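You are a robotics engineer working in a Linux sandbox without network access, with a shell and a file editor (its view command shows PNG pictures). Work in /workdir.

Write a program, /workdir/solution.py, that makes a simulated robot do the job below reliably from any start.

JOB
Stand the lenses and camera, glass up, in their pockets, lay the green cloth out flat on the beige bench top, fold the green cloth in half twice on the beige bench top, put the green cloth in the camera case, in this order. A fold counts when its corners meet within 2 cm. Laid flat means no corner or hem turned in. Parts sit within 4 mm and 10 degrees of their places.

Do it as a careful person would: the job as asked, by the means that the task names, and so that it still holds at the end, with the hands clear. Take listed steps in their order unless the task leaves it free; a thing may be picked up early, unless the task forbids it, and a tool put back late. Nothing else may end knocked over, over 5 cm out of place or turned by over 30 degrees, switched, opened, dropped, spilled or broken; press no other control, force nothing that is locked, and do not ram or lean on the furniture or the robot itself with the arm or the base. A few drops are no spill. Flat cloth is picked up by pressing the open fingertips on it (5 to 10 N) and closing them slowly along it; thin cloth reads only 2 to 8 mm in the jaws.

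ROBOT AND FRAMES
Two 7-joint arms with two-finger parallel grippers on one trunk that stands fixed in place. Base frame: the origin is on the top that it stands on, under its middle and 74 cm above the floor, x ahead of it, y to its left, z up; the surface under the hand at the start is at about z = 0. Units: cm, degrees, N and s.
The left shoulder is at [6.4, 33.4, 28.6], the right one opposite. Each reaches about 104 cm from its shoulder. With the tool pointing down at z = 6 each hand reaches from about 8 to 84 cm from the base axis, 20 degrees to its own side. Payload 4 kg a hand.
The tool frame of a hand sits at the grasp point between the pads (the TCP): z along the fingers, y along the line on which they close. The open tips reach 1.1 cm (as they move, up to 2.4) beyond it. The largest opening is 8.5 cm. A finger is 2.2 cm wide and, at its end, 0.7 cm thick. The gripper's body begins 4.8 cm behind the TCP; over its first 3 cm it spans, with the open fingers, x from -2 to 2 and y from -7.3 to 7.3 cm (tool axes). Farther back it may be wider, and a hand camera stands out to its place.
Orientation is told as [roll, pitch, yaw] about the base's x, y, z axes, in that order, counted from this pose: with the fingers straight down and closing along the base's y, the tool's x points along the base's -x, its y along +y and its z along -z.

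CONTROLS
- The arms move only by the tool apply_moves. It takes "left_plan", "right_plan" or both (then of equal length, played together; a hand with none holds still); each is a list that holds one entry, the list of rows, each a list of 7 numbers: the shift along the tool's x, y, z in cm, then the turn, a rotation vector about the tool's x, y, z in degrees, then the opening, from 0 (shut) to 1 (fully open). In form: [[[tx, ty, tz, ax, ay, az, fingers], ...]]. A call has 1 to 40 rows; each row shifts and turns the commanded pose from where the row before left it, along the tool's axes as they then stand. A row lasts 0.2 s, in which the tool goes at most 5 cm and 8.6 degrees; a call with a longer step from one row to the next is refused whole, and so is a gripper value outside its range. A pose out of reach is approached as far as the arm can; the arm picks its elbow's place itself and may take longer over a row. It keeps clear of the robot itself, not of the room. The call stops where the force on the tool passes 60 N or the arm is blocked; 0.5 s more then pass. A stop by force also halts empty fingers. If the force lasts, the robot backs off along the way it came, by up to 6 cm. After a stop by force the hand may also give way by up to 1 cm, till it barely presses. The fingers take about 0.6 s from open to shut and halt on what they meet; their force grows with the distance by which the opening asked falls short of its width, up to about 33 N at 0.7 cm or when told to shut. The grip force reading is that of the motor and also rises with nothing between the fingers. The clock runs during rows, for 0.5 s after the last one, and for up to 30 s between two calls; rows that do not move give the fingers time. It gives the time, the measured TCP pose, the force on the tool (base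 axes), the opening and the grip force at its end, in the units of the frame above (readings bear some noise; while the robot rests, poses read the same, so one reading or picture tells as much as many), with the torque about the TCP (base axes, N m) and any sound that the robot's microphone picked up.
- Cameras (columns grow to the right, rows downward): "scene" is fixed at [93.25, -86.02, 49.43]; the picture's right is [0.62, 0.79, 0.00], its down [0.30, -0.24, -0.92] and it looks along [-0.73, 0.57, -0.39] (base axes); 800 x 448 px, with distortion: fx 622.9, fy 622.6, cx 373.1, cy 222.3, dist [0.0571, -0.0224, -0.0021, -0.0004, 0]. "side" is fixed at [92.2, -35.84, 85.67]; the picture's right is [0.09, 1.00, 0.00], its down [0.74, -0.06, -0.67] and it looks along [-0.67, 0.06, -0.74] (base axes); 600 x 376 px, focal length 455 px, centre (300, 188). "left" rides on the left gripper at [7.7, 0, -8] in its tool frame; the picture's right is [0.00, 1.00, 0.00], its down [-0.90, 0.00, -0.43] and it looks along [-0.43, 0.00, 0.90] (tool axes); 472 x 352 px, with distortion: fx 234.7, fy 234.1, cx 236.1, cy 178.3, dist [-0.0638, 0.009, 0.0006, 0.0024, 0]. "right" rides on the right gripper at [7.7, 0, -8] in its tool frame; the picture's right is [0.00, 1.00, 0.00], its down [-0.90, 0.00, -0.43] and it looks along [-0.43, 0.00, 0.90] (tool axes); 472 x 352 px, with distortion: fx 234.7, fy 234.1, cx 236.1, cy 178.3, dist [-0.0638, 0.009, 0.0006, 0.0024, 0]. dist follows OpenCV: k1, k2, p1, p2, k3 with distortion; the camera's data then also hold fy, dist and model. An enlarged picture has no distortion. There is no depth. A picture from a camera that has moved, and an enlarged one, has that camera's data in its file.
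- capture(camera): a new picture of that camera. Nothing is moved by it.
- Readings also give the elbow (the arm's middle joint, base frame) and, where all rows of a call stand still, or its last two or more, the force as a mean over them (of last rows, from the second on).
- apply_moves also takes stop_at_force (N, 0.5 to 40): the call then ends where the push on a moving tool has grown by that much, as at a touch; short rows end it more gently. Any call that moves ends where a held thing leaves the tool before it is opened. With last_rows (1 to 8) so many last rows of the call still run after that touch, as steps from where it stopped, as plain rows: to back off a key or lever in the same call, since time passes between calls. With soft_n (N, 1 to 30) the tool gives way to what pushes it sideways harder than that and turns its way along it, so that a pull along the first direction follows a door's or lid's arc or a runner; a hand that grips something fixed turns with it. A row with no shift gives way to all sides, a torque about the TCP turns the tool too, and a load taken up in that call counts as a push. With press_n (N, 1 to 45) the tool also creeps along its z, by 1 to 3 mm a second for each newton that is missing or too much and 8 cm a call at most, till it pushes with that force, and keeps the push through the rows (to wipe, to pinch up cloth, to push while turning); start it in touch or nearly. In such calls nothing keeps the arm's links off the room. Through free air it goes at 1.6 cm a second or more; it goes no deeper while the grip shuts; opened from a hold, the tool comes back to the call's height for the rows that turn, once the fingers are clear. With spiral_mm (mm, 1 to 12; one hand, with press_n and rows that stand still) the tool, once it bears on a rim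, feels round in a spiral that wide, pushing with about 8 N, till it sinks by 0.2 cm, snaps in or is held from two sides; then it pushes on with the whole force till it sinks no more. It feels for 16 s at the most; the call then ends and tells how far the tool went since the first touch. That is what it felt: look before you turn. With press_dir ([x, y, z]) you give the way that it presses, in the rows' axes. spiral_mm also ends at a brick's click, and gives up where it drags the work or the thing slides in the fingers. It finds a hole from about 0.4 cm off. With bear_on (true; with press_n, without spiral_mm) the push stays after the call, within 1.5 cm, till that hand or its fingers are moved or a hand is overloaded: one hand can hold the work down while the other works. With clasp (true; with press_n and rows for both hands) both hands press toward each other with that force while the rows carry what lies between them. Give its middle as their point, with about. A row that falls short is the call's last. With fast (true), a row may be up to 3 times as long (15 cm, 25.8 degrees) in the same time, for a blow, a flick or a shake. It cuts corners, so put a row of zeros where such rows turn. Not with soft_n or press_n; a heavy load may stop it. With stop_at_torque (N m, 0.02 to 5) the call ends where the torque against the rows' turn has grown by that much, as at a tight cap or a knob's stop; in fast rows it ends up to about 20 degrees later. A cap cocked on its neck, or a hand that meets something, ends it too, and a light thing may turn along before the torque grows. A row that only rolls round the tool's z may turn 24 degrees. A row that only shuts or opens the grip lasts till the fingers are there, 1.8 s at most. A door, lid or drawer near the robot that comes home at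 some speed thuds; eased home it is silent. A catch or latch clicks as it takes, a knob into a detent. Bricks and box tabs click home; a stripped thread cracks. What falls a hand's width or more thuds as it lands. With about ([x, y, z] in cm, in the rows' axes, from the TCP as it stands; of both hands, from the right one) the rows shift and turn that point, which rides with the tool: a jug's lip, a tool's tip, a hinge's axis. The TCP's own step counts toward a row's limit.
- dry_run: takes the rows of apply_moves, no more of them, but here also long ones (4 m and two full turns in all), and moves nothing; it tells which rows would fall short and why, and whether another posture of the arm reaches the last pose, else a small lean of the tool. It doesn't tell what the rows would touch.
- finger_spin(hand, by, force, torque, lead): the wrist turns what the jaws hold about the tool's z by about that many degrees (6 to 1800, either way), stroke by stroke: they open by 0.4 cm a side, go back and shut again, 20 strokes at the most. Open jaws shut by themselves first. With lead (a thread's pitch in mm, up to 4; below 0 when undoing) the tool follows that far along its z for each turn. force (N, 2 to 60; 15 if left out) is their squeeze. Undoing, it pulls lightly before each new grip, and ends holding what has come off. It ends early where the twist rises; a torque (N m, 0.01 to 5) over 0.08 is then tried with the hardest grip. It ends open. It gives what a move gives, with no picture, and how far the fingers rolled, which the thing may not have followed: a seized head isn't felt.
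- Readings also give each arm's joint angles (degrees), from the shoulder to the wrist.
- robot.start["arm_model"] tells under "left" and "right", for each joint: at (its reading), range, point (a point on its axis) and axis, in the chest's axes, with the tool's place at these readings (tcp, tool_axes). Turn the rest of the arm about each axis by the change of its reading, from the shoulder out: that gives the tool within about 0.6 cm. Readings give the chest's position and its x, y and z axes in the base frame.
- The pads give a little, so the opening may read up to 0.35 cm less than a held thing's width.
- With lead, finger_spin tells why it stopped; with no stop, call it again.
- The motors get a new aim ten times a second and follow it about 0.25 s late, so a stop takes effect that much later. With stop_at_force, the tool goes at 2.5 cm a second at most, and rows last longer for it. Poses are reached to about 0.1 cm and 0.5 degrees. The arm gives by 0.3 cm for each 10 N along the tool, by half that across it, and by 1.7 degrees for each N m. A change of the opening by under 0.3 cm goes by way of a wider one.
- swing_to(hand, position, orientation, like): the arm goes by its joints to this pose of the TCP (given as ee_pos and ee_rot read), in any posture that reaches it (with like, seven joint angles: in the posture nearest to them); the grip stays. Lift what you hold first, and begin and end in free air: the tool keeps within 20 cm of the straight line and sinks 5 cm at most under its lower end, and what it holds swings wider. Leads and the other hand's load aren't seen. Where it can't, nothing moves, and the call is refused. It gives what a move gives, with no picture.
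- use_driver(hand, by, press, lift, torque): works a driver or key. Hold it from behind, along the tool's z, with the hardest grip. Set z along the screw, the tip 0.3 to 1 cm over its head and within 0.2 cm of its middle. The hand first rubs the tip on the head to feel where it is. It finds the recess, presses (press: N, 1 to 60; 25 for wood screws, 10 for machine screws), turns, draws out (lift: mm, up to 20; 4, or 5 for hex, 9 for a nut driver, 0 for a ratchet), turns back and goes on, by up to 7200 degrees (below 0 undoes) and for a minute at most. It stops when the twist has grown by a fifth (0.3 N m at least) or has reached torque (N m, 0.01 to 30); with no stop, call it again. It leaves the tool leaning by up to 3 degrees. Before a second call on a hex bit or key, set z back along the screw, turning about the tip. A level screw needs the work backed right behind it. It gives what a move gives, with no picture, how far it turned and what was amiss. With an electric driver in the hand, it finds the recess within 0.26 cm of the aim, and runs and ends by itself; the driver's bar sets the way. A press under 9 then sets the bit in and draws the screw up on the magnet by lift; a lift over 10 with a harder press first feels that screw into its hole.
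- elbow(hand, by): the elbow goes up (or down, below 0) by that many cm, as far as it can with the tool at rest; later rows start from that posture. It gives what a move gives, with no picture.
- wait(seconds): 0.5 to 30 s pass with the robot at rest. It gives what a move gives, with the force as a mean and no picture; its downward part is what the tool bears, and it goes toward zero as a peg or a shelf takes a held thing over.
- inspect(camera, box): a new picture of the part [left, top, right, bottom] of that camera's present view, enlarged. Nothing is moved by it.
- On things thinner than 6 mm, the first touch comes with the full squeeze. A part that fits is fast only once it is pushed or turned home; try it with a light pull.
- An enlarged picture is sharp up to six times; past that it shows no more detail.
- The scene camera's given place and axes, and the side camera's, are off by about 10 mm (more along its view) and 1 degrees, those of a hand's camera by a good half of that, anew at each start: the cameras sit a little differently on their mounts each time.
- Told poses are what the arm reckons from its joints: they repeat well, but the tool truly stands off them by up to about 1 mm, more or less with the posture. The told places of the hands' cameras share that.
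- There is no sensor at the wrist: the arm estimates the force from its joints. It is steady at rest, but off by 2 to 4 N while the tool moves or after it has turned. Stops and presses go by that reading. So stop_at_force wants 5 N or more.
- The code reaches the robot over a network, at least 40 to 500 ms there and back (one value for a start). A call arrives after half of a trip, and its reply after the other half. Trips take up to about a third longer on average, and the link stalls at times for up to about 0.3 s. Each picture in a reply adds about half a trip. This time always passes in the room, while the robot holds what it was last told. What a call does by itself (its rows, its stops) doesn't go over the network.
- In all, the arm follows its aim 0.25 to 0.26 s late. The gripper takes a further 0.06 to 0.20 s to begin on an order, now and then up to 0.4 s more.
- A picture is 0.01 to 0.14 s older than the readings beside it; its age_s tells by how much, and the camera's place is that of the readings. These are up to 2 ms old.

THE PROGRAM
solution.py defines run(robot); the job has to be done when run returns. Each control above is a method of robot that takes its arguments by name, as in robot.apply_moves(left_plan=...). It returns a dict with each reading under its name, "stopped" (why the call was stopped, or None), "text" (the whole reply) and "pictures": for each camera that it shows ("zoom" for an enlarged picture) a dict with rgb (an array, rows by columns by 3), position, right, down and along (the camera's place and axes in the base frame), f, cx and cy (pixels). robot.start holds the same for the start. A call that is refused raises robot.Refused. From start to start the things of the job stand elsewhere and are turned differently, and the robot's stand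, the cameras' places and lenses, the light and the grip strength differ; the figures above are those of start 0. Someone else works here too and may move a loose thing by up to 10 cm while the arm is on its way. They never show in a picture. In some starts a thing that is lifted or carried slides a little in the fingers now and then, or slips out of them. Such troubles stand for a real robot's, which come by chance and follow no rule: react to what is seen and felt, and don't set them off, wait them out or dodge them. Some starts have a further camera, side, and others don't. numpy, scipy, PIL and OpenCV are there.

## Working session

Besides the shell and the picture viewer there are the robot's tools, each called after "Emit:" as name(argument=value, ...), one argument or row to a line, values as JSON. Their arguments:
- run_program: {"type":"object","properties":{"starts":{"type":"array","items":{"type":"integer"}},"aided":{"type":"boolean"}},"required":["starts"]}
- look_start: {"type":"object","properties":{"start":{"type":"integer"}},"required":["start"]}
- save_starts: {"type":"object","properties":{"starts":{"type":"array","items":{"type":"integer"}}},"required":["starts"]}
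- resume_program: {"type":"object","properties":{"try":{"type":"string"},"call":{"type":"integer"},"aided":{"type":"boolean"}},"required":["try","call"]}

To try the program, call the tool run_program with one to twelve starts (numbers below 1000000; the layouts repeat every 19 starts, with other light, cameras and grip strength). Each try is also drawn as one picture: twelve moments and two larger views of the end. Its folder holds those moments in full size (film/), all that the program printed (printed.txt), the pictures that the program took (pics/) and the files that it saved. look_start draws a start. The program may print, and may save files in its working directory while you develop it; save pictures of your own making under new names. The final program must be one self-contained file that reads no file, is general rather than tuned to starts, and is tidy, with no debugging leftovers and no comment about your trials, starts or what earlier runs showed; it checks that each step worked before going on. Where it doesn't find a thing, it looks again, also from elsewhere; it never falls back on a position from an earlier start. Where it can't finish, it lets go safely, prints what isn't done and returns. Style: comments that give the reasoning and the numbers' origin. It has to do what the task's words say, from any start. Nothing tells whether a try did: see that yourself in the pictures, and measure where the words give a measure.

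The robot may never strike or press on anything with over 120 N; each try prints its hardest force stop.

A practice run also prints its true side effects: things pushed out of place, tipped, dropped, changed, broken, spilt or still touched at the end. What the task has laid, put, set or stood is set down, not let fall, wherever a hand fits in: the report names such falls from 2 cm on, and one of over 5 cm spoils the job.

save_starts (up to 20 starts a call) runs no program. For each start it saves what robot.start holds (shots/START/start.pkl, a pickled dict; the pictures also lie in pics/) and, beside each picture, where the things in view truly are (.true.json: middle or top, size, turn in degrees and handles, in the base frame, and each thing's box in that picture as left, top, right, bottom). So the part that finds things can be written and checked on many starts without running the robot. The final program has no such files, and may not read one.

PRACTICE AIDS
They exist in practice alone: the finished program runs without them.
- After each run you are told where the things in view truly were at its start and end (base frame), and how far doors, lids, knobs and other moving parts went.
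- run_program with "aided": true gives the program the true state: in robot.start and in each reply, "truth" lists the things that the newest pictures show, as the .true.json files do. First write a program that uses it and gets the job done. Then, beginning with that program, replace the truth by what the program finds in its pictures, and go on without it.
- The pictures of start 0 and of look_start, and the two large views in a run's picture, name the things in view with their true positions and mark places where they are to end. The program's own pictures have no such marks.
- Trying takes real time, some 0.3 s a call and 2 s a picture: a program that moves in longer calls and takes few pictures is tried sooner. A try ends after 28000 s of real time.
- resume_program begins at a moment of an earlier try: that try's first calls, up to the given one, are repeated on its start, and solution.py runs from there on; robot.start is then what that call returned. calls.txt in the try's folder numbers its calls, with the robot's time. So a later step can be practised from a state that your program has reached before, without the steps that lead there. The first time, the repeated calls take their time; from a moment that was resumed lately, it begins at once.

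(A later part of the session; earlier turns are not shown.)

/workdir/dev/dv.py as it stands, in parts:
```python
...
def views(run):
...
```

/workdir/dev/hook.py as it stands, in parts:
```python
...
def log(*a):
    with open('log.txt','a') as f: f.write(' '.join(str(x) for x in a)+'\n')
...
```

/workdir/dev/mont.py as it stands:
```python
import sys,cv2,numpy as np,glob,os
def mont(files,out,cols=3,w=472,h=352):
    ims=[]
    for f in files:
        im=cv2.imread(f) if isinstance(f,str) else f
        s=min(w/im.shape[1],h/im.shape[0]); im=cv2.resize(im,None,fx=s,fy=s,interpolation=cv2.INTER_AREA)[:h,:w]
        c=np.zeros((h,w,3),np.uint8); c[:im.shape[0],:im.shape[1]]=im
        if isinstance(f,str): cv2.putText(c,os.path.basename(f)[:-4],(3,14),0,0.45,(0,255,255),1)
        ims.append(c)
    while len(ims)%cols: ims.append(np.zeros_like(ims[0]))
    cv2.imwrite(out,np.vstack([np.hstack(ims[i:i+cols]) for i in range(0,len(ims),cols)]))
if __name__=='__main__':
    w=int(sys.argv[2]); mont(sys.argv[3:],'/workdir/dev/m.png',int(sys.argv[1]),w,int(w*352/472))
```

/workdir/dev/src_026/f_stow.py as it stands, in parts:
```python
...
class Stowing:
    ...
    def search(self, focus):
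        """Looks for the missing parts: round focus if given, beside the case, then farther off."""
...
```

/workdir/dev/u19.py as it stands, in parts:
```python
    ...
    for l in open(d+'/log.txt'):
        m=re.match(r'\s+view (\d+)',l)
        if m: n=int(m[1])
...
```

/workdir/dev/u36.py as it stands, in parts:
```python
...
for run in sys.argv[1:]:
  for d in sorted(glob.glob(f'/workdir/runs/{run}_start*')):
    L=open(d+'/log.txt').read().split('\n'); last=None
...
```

```bash
cd /workdir/runs && for s in 181 171; do echo == $s; awk '/SURVEY halve/{p=1} p{print} /SURVEY quarter/{p=0}' 026_start$s/log.txt | sed -n '/take {.left/,$p' | cut -c1-200; done; cd ../dev; cat u24.py; python3 u24.py 026 182:84,85,86,87,88,89 181:62,63,64,65,66,67
```

```text
== 181
take {'left': Pinch(spot=array([ 48.54, -25.59,   0.  ]), way=-138.44239821245208, opening=4.199999999999999, at_edge=True, drop=0.2, route=[(array([ 55.4 , -28.53,   2.  ]), -41.557601787547924)])} 8
   #219 535s/2463 apply l [ 50.33 -24.36   7.59] F[ 0. -0. -1.] w4.24 g0 el[31.  6. 49.] j-7 
   view 64 left #220
shift_in [ 0.5  0.  -0. ] 0.78 199.81
   #221 537s/2485 apply l [ 50.88 -24.26   3.18] F[-1. -2. -2.] w4.24 g0 el[32.  5. 47.] j-7 
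   #222 539s/2504 apply l [ 50.86 -24.32   2.42] F[-1.  3.  6.] w4.28 g1 el[32.  5. 46.] j-7 
   #223 541s/2539 apply l [ 49.62 -25.75   2.64] F[3. 2. 7.] w0.68 g7 el[31.  4. 46.] j-7 
regrip 0.68 6.6
   #224 544s/2568 apply l [ 49.39 -25.88   2.65] F[ 1. -0.  4.] w0.20 g23 el[31.  4. 46.] j-7 
   #225 545s/2584 apply l [ 49.3  -25.64   3.35] F[ 3. -3. -1.] w0.20 g24 el[31.  4. 47.] j-7 
pinch left 0.2 23.6 [ 49.54 -26.1    1.  ]
   #226 549s/2645 apply l [ 61.09 -27.51  39.01] F[ 0. -0. -2.] w0.20 g24 el[28. 11. 56.] j-11 r [ 61.94 -42.34  39.23] F[-1. -1. -0.] w0.20 g17 el[ 29. -44.  62.] j-4 
   #227 558s/2720 apply l [ 44.46 -28.09  10.38] F[-2. -3. -1.] w0.20 g24 el[31.  5. 48.] j-16 r [ 45.14 -42.24  10.04] F[ 0. -0. -1.] w0.20 g17 el[ 36. -44.  56.] j8 
   view 65 left #228
corner left [ 54.69 -24.66   0.  ]
CLOTH [[44.2, -43.3, 10.1], [54.4, -43.1, 0.1], [54.7, -40.9, 0.9], [45.8, -41.0, 9.4]] 10.1 0.29 
   view 66 right #229
corner right [ 54.17 -42.75   0.  ]
CLOTH [[44.2, -43.3, 10.1], [54.4, -43.1, 0.1], [54.7, -40.9, 0.9], [45.8, -41.0, 9.4]] 10.1 0.29 
BELOW [ 53.45 -28.09   0.  ] [ 52.37 -40.9    0.  ]
   #230 561s/2748 apply l [ 53.27 -27.59   4.64] F[ 0. -4. -2.] w0.20 g24 el[34.  4. 42.] j-13 r [ 53.31 -41.92   3.61] F[-0.  1.  1.] w0.20 g17 el[ 42. -45.  47.] j8 
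HELD quarter [[53.45, -28.09, 2.29], [52.36, -40.91, 1.65]]
   view 67 right #231
CLOTH [[52.4, -42.9, 3.7], [54.6, -43.5, 0.1], [55.2, -41.4, 0.6], [54.0, -40.7, 2.9]] 4.1 0.27 
   #232 564s/2767 apply l [ 54.89 -27.69  10.66] F[-0. -2. -4.] w2.76 g0 el[33.  5. 44.] j-14 
   #233 567s/2781 apply r [ 55.95 -44.87  10.32] F[-0. -0.  1.] w2.52 g0 el[ 41. -45.  49.] j9 
   #234 572s/2796 apply l [40.04  7.53 29.92] F[ 0. -2. -0.] w8.53 g0 el[16. 26. 69.] j-2 
   #235 577s/2803 apply r [ 40.57 -34.41  20.06] F[-0. -0.  0.] w8.53 g0 el[  8. -34.  71.] j-25 
   view 68 right #236
CLOTH [[60.4, -37.3, -0.9], [54.2, -43.7, 0.1], [55.4, -41.5, 0.9], [60.5, -34.2, -1.3]] 2.3 0.3 
SURVEY quarter -> 0 miss 11.5 area 377 gaps [0.27 0.1  0.1  0.15] sides [19.76 11.7  23.56 14.88] wav 6.40 [[43.1, -20.0], [40.7, -39.6], [51.9, -43.1], [58.0, -20.3]]
== 171
take {'left': Pinch(spot=array([ 48.92, -26.72,   0.  ]), way=-137.33998929725536, opening=4.199999999999999, at_edge=True, drop=0.2, route=[(array([ 55.2 , -28.57,   2.  ]), -42.66001070274467)])} 13
   #197 437s/1938 apply l [ 50.69 -25.39   7.4 ] F[ 2. -1.  0.] w4.25 g0 el[31.  5. 48.] j-10 
   view 65 left #198
shift_in [-0.2 -0.1 -0. ] 1.1 207.46
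   #199 438s/1963 apply l [ 50.5  -25.49   3.14] F[2. 1. 1.] w4.25 g0 el[32.  5. 46.] j-10 
   #200 440s/1989 apply l [ 50.52 -25.56   2.51] F[-0.  4.  9.] w4.29 g1 el[32.  4. 45.] j-10 
   #201 442s/2021 apply l [ 49.3  -26.97   2.74] F[2. 1. 9.] w0.59 g7 el[31.  4. 45.] j-10 
regrip 0.59 7.4
   #202 444s/2048 apply l [ 49.13 -27.07   2.69] F[2. 0. 7.] w0.16 g26 el[31.  4. 45.] j-10 
   #203 445s/2066 apply l [ 48.96 -26.86   3.34] F[1. 0. 0.] w0.16 g26 el[31.  4. 46.] j-10 
pinch left 0.16 25.9 [ 49.21 -27.3    0.99]
   #204 449s/2123 apply l [ 61.01 -27.42  39.12] F[0. 2. 1.] w0.16 g26 el[29. 11. 56.] j-14 r [ 62.01 -42.13  39.24] F[-1.  1.  2.] w0.20 g18 el[ 31. -44.  61.] j-3 
   #205 457s/2239 apply l [ 44.11 -28.1   10.34] F[2. 1. 1.] w0.16 g26 el[31.  5. 48.] j-19 r [ 45.05 -42.17   9.94] F[-3. -0. -0.] w0.20 g18 el[ 37. -43.  56.] j9 
   view 66 left #206
corner left [ 55.89 -27.39   0.  ]
CLOTH [[44.3, -42.0, 9.0], [54.1, -44.6, 1.1], [54.8, -44.8, 0.1], [44.5, -41.6, 8.9]] 9.0 0.3 
   view 67 right #207
corner right [ 54.67 -44.43   0.  ]
CLOTH [[44.3, -42.0, 9.0], [54.1, -44.6, 1.1], [54.8, -44.8, 0.1], [44.5, -41.6, 8.9]] 9.0 0.3 
BELOW [ 54.01 -29.97   0.  ] [ 52.96 -42.5    0.  ]
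   #208 460s/2284 apply l [ 53.67 -29.52   4.75] F[3. 1. 2.] w0.16 g26 el[32.  3. 41.] j-14 r [ 53.79 -43.55   3.67] F[-4.  2. -0.] w0.20 g19 el[ 42. -46.  47.] j9 
HELD quarter [[54.04, -30.0, 2.43], [52.9, -42.5, 1.7]]
   view 68 right #209
CLOTH [[53.1, -43.3, 2.7], [54.1, -44.8, 1.2], [54.7, -45.1, 0.1], [53.3, -43.0, 2.6]] 3.3 0.26 
   #210 462s/2319 apply l [ 55.3  -29.59  10.94] F[1. 3. 0.] w2.85 g0 el[32.  4. 43.] j-14 
   #211 465s/2349 apply r [ 56.36 -46.65  10.31] F[-2. -0. -2.] w2.50 g0 el[ 41. -47.  48.] j10 
   #212 469s/2358 apply l [40.07  7.48 29.99] F[1. 0. 1.] w8.46 g0 el[16. 27. 69.] j-4 
   #213 474s/2371 apply r [ 41.15 -36.2   20.09] F[-1. -3. -0.] w8.50 g0 el[  8. -35.  71.] j-24 
   view 69 right #214
CLOTH [[54.0, -44.3, 0.7], [54.3, -44.9, 0.8], [54.7, -45.1, 0.1], [54.1, -44.0, 0.7]] 2.2 0.26 
SURVEY quarter -> 0 miss 1.4 area 326 gaps [0.11 0.15 0.14 0.42] sides [18.31 18.02 18.14 18.1 ] wav 0.38 [[40.7, -23.9], [37.1, -41.9], [54.8, -45.1], [58.5, -27.4]]
# given views: u24.py RUN start:n,n,n ... ; true corners in red
from dv import *
ims=[]
for a in sys.argv[2:]:
    s,ns=a.split(':'); V=views(f'{sys.argv[1]}_start{s}')
    for n in ns.split(','):
        v=V[int(n)]; im=v.rgb[:,:,::-1].copy(); S=472/im.shape[1]; im=cv2.resize(im,(472,352))
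        t=v.truth.get('green cloth') if hasattr(v,'truth') else None
        if t: dots(im,v.pixels(np.array(t['own_corners']))*S,(0,0,255),r=2)
        cv2.putText(im,f'{s}:{n}',(5,20),0,.7,(0,0,255),2); ims.append(im)
mont(ims,'/workdir/dev/m.png',4,390,290)
```

View /workdir/dev/m.png

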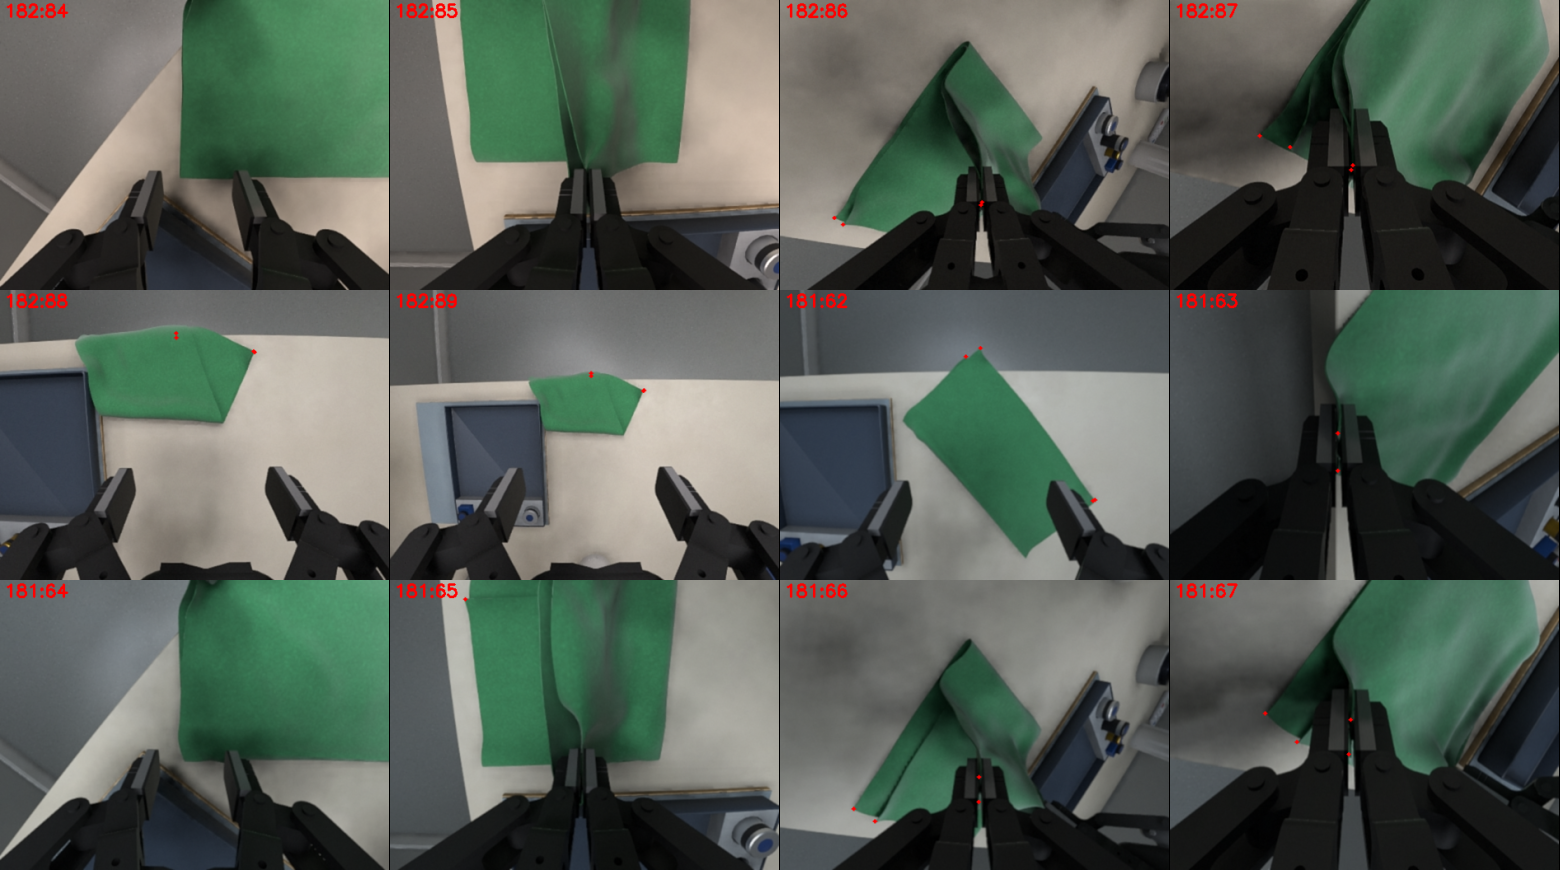

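```bash
cd /workdir && for v in 022 023 024 025; do echo -- $v; grep -n -A7 'BELOW' dev/src_$v/h_cloth.py | cut -c1-170; done; for f in runs/02[2-6]_start*/log.txt; do awk -v f=$f '/^pinch left/{w=$3" "$4} /^regrip/{rg=$2} /^HELD quarter/{h=1} h&&/apply l/&&/w[234]\./{print substr(f,6,13), "w",w,"rg",rg, $0; h=0} /^SURVEY quarter/{print "      ->",$4,$6}' $f | cut -c1-130; done | paste - - | sed 's/el\[.*\]//' | cut -c1-150
```

```text
-- 022
327:        print("BELOW", left, right)
328-        fingers.carry({"left": [(at_height(left, 1.8), skew @ left_axes, 0)],
329-                       "right": [(at_height(right, 1.6), skew @ right_axes, 135)]}, speed=8, rest=1)
330-        self.hanging()
331-        fingers.release({"left": 3 * skew @ heading(0), "right": 4 * skew @ heading(-45)}, 2.5)
332-        self.middle = (left + right) / 2 - (6, 0, 0)
333-
334-    def corner_below(self, hand):
-- 023
330:        print("BELOW", left, right)
331-        fingers.carry({"left": [(at_height(left, 1.8), skew @ left_axes, 0)],
332-                       "right": [(at_height(right, 1.6), skew @ right_axes, 135)]}, speed=8, rest=1)
333-        self.hanging()
334-        fingers.release({"left": 3 * skew @ heading(0), "right": 4 * skew @ heading(-45)}, 2.5)
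335-        self.middle = (left + right) / 2 - (6, 0, 0)
336-
337-    def corner_below(self, hand):
-- 024
341:        print("BELOW", left, right)
342-        fingers.carry({"left": [(at_height(left, 1.8), skew @ left_axes, 0)],
343-                       "right": [(at_height(right, 1.6), skew @ right_axes, 135)]}, speed=8, rest=1)
344-        self.hanging()
345-        fingers.release({"left": 3 * skew @ heading(0)})
346-        fingers.release({"right": 4 * skew @ heading(-45)}, 2.5)
347-        self.middle = (left + right) / 2 - (6, 0, 0)
348-
-- 025
341:        trace("BELOW", left, right)
342-        fingers.carry({"left": [(at_height(left, 2.3), skew @ left_axes, 0)],
343-                       "right": [(at_height(right, 1.6), skew @ right_axes, 135)]}, speed=8, rest=1)
344-        trace("HANG", self)
345-        fingers.release({"left": 1.8 * skew @ heading(0)}, 2.8)
346-        fingers.release({"right": 4 * skew @ heading(-45)}, 2.5)
347-        self.middle = (left + right) / 2 - (6, 0, 0)
348-
022_start112/ w 0.15 22.1 rg 0.22    #118 303s/1251 apply l [ 55.4  -28.47  10.32] F[-2. -3.  1.] w2.48 g0  r [ 55.	      -> 3 1.5
022_start113/ w 0.27 27.7 rg 0.19    #122 329s/1226 apply l [ 54.72 -18.87  10.31] F[-2. -6. -2.] w2.47 g0  r [ 56.	      -> 3 1.1
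022_start114/ w 0.32 44.5 rg     #113 303s/1252 apply l [ 55.22 -26.41  10.21] F[-2. -3.  3.] w2.52 g0  r [ 57.27 -	      -> 3 1.0
022_start115/ w 0.22 23.0 rg 0.22    #143 387s/1386 apply l [ 55.38 -25.44   9.98] F[-2. -0.  2.] w2.52 g0  r [ 56.	      -> 3 3.1
022_start116/ w 0.17 23.3 rg 0.2    #147 354s/1345 apply l [ 56.66 -29.17  10.44] F[2. 1. 4.] w2.44 g0  r [ 57.06 -	      -> 0 3.1
022_start118/ w 0.2 28.9 rg 0.04    #139 343s/1293 apply l [ 55.36 -27.43  10.34] F[-2. -1. -2.] w2.48 g0  r [ 55.9	      -> 3 1.2
022_start121/ w 0.16 23.5 rg 0.19    #122 327s/1242 apply l [ 55.84 -20.4   10.2 ] F[-0.  0.  1.] w2.43 g0  r [ 56.	      -> 3 0.8
022_start122/ w 0.23 24.5 rg 0.44    #140 340s/1335 apply l [ 55.83 -21.39  10.12] F[-1.  2. -0.] w2.52 g0  r [ 56.	      -> 3 0.9
023_start124/ w 0.15 43.6 rg     #203 451s/1226 apply l [ 56.4  -29.46  10.43] F[-0. -1.  1.] w2.52 g0  r [ 56.51 -	      -> 3 1.4
023_start124/ w 0.2 44.1 rg     #389 914s/3128 apply l [ 57.05 -28.35  10.24] F[-0. -1.  1.] w2.56 g0  r [ 57.13 -4	      -> 3 3.5
023_start125/ w 0.17 42.7 rg 0.2    #245 561s/1611 apply l [ 54.26 -28.27  10.38] F[-1.  2.  0.] w2.55 g0  r [ 56.5	      -> 3 1.7
023_start125/ w 0.32 42.5 rg 0.64    #356 851s/2870 apply l [ 55.78 -25.6   10.1 ] F[ 2.  3. -0.] w2.55 g0  r [ 57.	      -> 3 1.3
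023_start126/ w 0.2 37.4 rg 0.23    #207 517s/1335 apply l [ 56.51 -21.6   10.24] F[ 0. -4.  0.] w2.48 g0  r [ 55. 	      -> 0 2.0
023_start126/ w 0.17 37.8 rg 0.2    #316 828s/2731 apply l [ 56.85 -22.8   10.09] F[-0. -3.  2.] w2.44 g0  r [ 56.3	      -> 3 1.4
023_start127/ w 0.2 29.9 rg 0.76    #206 497s/1313 apply l [ 55.93 -26.28  10.21] F[ 2. -0. -1.] w2.52 g0  r [ 56.5	      -> 3 2.0
023_start127/ w 0.2 35.1 rg 0.76    #402 1046s/3273 apply l [ 55.28 -24.94  10.06] F[ 2. -1. -0.] w2.52 g0  r [ 56.	      -> 3 3.8
023_start128/ w 0.35 30.7 rg 0.61    #251 611s/1698 apply l [ 56.67 -20.51  10.18] F[ 2. -1. -2.] w2.50 g0  r [ 56.	      -> 3 1.2
023_start129/ w 0.32 44.2 rg 0.26    #307 706s/1571 apply l [ 55.85 -26.25  10.24] F[-1.  0. -2.] w2.53 g0  r [ 57.	      -> 3 1.3
023_start129/ w 0.16 43.8 rg 0.26    #420 989s/2822 apply l [ 56.67 -29.39  10.33] F[-1. -2. -1.] w2.50 g0  r [ 56.	      -> 3 1.6
023_start130/ w 0.2 27.6 rg 0.43    #217 480s/1360 apply l [ 56.73 -28.64  10.45] F[1. 0. 0.] w2.48 g0  r [ 56.74 -	      -> 3 1.2
023_start135/ w 0.21 31.9 rg 0.25    #206 458s/1253 apply l [ 56.64 -29.08  10.36] F[-1. -1.  1.] w2.49 g0  r [ 56.	      -> 3 1.0
023_start136/ w 0.21 32.8 rg 0.21    #265 613s/1496 apply l [ 55.65 -18.45  10.12] F[ 2. -4.  0.] w2.44 g0  r [ 56.	      -> 0 1.7
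023_start136/ w 0.37 33.2 rg 0.69    #387 933s/2795 apply l [ 55.85 -20.19  10.32] F[ 1. -3. -1.] w2.53 g0  r [ 55.	      -> 3 1.1
023_start138/ w 0.15 39.5 rg     #235 526s/1443 apply l [ 57.07 -29.76  10.39] F[2. 1. 0.] w2.48 g0  r [ 56.34 -46.	      -> 3 3.4
023_start138/ w 0.15 39.6 rg 0.99    #339 808s/2706 apply l [ 56.88 -29.71  10.48] F[-1.  1.  1.] w2.48 g0  r [ 56.	      -> 3 1.9
023_start139/ w 0.2 20.3 rg 0.2    #246 574s/1402 apply l [ 55.6  -27.54  10.23] F[-2.  3.  0.] w2.48 g0  r [ 56.39	      -> 3 1.9
023_start139/ w 0.2 23.6 rg 0.28    #404 999s/3075 apply l [ 55.98 -27.31  10.32] F[-1.  0. -0.] w2.48 g0  r [ 56.7	      -> 3 2.4
024_start145/ w 0.28 20.2 rg 0.38    #128 328s/1138 apply l [ 57.14 -19.86   9.99] F[-1. -4. -3.] w3.99 g0  	      -> 0 0.8
024_start151/ w 0.16 28.6 rg 0.74    #150 355s/1274 apply l [ 55.17 -21.19  10.16] F[-1.  1.  0.] w3.98 g0  	      -> 3 1.1
025_start162/ w 0.15 43.2 rg 0.36    #187 463s/2174 apply l [ 55.07 -28.25  10.57] F[ 2.  2. -1.] w2.76 g0  j-20 	      -> 3 1.8
025_start163/ w 0.2 35.1 rg 0.4    #209 544s/2468 apply l [ 53.58 -29.6   10.8 ] F[-1.  2. -2.] w2.76 g0  j13 	      -> 3 1.7
025_start164/ w 0.17 42.0 rg 0.17    #145 354s/1838 apply l [ 54.7  -21.83  10.68] F[ 2.  1. -1.] w2.79 g0  j-20 	      -> 3 1.5
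025_start167/ w 0.28 40.0 rg 0.0    #152 397s/2017 apply l [ 53.73 -27.25  10.68] F[ 4. -2. -5.] w2.76 g0  j-9 	      -> 3 1.1
025_start179/ w 0.32 27.6 rg 0.55    #144 365s/1865 apply l [ 54.   -20.19  10.73] F[-0. -3. -2.] w2.79 g0  j-19 	      -> 0 1.7
026_start171/ w 0.16 25.9 rg 0.59    #210 462s/2319 apply l [ 55.3  -29.59  10.94] F[1. 3. 0.] w2.85 g0  j-14 	      -> 0 1.4
026_start172/ w 0.15 40.9 rg 0.21    #240 560s/2680 apply l [ 54.87 -28.04  10.86] F[-3.  0. -2.] w2.76 g0  j-13 	      -> 3 1.5
026_start173/ w 0.29 19.6 rg 0.99    #238 564s/2732 apply l [ 53.13 -25.78  10.68] F[-0.  0. -0.] w2.81 g0  j-15 	      -> 0 1.6
026_start174/ w 0.17 40.8 rg 0.77    #201 506s/2567 apply l [ 55.1  -24.38  10.59] F[ 0.  1. -1.] w2.81 g0  j-21 	      -> 3 0.3
026_start175/ w 0.2 36.7 rg 0.4    #238 540s/2680 apply l [ 54.99 -28.45  10.81] F[ 1.  0. -1.] w2.75 g0  j-20 	      -> 0 2.0
026_start176/ w 0.29 40.9 rg 0.64    #266 687s/3344 apply l [ 52.27 -25.17  10.78] F[ 2. -1. -1.] w2.75 g0  j3 	      -> 3 1.1
026_start181/ w 0.2 23.6 rg 0.68    #232 564s/2767 apply l [ 54.89 -27.69  10.66] F[-0. -2. -4.] w2.76 g0  j-14 	      -> 0 11.5
026_start182/ w 0.15 40.5 rg 0.19    #313 825s/4156 apply l [ 55.03 -29.81  10.65] F[-0. -4. -6.] w2.74 g0  j5 	      -> 0 15.3
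026_start183/ w 0.21 20.1 rg 0.16    #196 446s/2132 apply l [ 55.21 -22.21  10.67] F[ 1. -0. -0.] w2.81 g0  j-18 	      -> 3 0.8
026_start184/ w 0.19 30.4 rg 0.28    #194 458s/2465 apply l [ 54.37 -25.98  10.68] F[-2.  1. -0.] w2.79 g0  j3 	      -> 3 0.6
026_start185/ w 0.16 39.7 rg 0.16    #198 443s/2082 apply l [ 55.15 -22.49  10.67] F[-0. -0. -0.] w2.76 g0  j-19 	      -> 3 1.3
```

```bash
cd /workdir/dev && cat u19.py; cat > u37.py <<'E'
# top view (last full view from above before the SURVEY quarter line) for all folds in given runs
from dv import *
import glob,re
ims=[]
for run in sys.argv[1:]:
  for d in sorted(glob.glob(f'/workdir/runs/{run}_start*')):
    L=open(d+'/log.txt').read().split('\n'); V=None; vs=[]; F=''
    for l in L:
        if l.startswith('HELD quarter'): vs=[]; F=None
        m=re.search(r'apply l \[.*?\] F(\[.*?\]) w[234]',l)
        if m and F is None: F=m.group(1)
        m=re.match(r'   view (\d+)',l)
        if m: vs.append(int(m.group(1)))
        if l.startswith('top'): vs.pop()
        if l.startswith('SURVEY quarter'):
            V=V or views(d.split('/')[-1]); v=V[vs[-1]]; im=v.rgb[:,:,::-1].copy()
            g=(im[:,:,1].astype(int)-im[:,:,2]>30); ys,xs=np.nonzero(g); cx,cy=int(np.median(xs)),int(np.median(ys))
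            im=cv2.resize(cv2.getRectSubPix(im,(200,200),(cx,cy)),(200,200))
            cv2.putText(im,d.split('/')[-1].replace('_start',':')+' >'+l.split()[3]+' '+l.split()[5],(2,185),0,.4,(0,0,255),1)
            cv2.putText(im,str(F),(2,197),0,.4,(0,0,255),1); ims.append(im)
mont(ims,'/workdir/dev/m.png',8,195,195)
E
python3 u37.py 022 023 024 025 026
```

```text
# crops of each SURVEY view of the given starts
from dv import *
import re
ims=[]; keys=sys.argv[2].split(',')
for s in sys.argv[3:]:
    d=f'/workdir/runs/{sys.argv[1]}_start{s}'; V=views(d.split('/')[-1])
    for l in open(d+'/log.txt'):
        m=re.match(r'\s+view (\d+)',l)
        if m: n=int(m[1])
        if l.startswith('CLOTH'): k=np.array(eval(l[6:l.index(']]')+2])); op=l.split(']]')[1].split()[1]
        if l.startswith('SURVEY') and l.split()[1][:3] in keys:
            v=V[n]; im=v.rgb[:,:,::-1].copy(); r=cloth_rim(v); lo,hi=r.min(0),r.max(0); h=(hi-lo).max()/2+8; c=(lo+hi)/2; S=310/(2*h)
            im=cv2.warpAffine(im,np.array([[S,0,155-S*c[0]],[0,S,155-S*c[1]]]),(310,310),flags=cv2.INTER_CUBIC)
            im=np.clip(im*(150/np.median(im[130:180,130:180,1])),0,255).astype(np.uint8)
            dots(im,(v.pixels(k)-c)*S+155,(0,0,255),r=2)
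            w=l.split(); cv2.putText(im,f'{s} {w[1][:4]}>{w[3]} {op}',(70,160),0,.6,(0,0,0),2); ims.append(im)
mont([cv2.resize(i,(260,260),interpolation=cv2.INTER_AREA) for i in ims],"/workdir/dev/m.png",6,260,260)
```

View /workdir/dev/m.png

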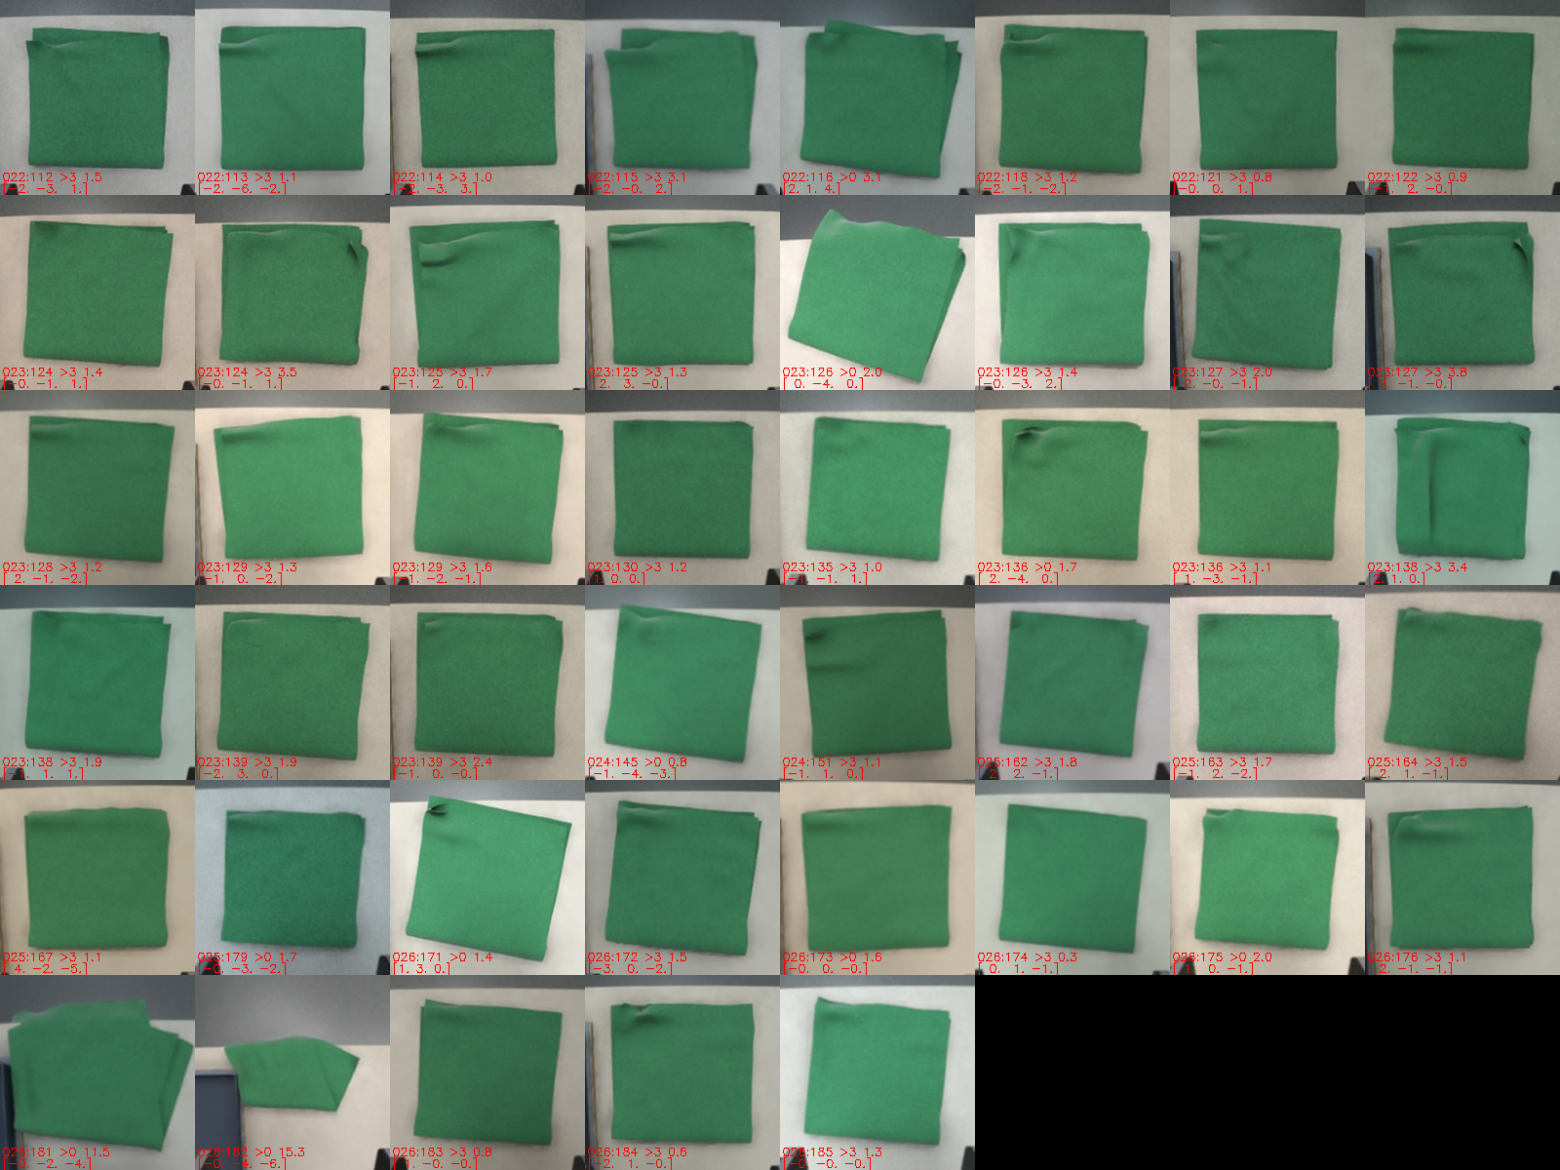

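```bash
cd /workdir/dev && cat > u38.py <<'E'
from dv import *
import glob,re
ims=[]
for run in sys.argv[1:]:
  for d in sorted(glob.glob(f'/workdir/runs/{run}_start*')):
    L=open(d+'/log.txt').read().split('\n'); V=None
    for l in L:
        m=re.match(r'   view (\d+)',l)
        if m: n=int(m.group(1))
        if l.startswith('corner left'):
            V=V or views(d.split('/')[-1]); v=V[n]; im=v.rgb[:,:,::-1].copy()
            im=cv2.getRectSubPix(im,(100,130),(236,225)); im=np.clip(255*(im/255.)**.55,0,255).astype(np.uint8)
            im=cv2.resize(im,(260,338),interpolation=cv2.INTER_CUBIC)
            cv2.putText(im,d.split('/')[-1].replace('_start',':'),(2,325),0,.6,(0,0,255),2); ims.append(im)
mont(ims,'/workdir/dev/m.png',6,260,338)
E
python3 u38.py 024 025 026
```

```text
(no output)
```

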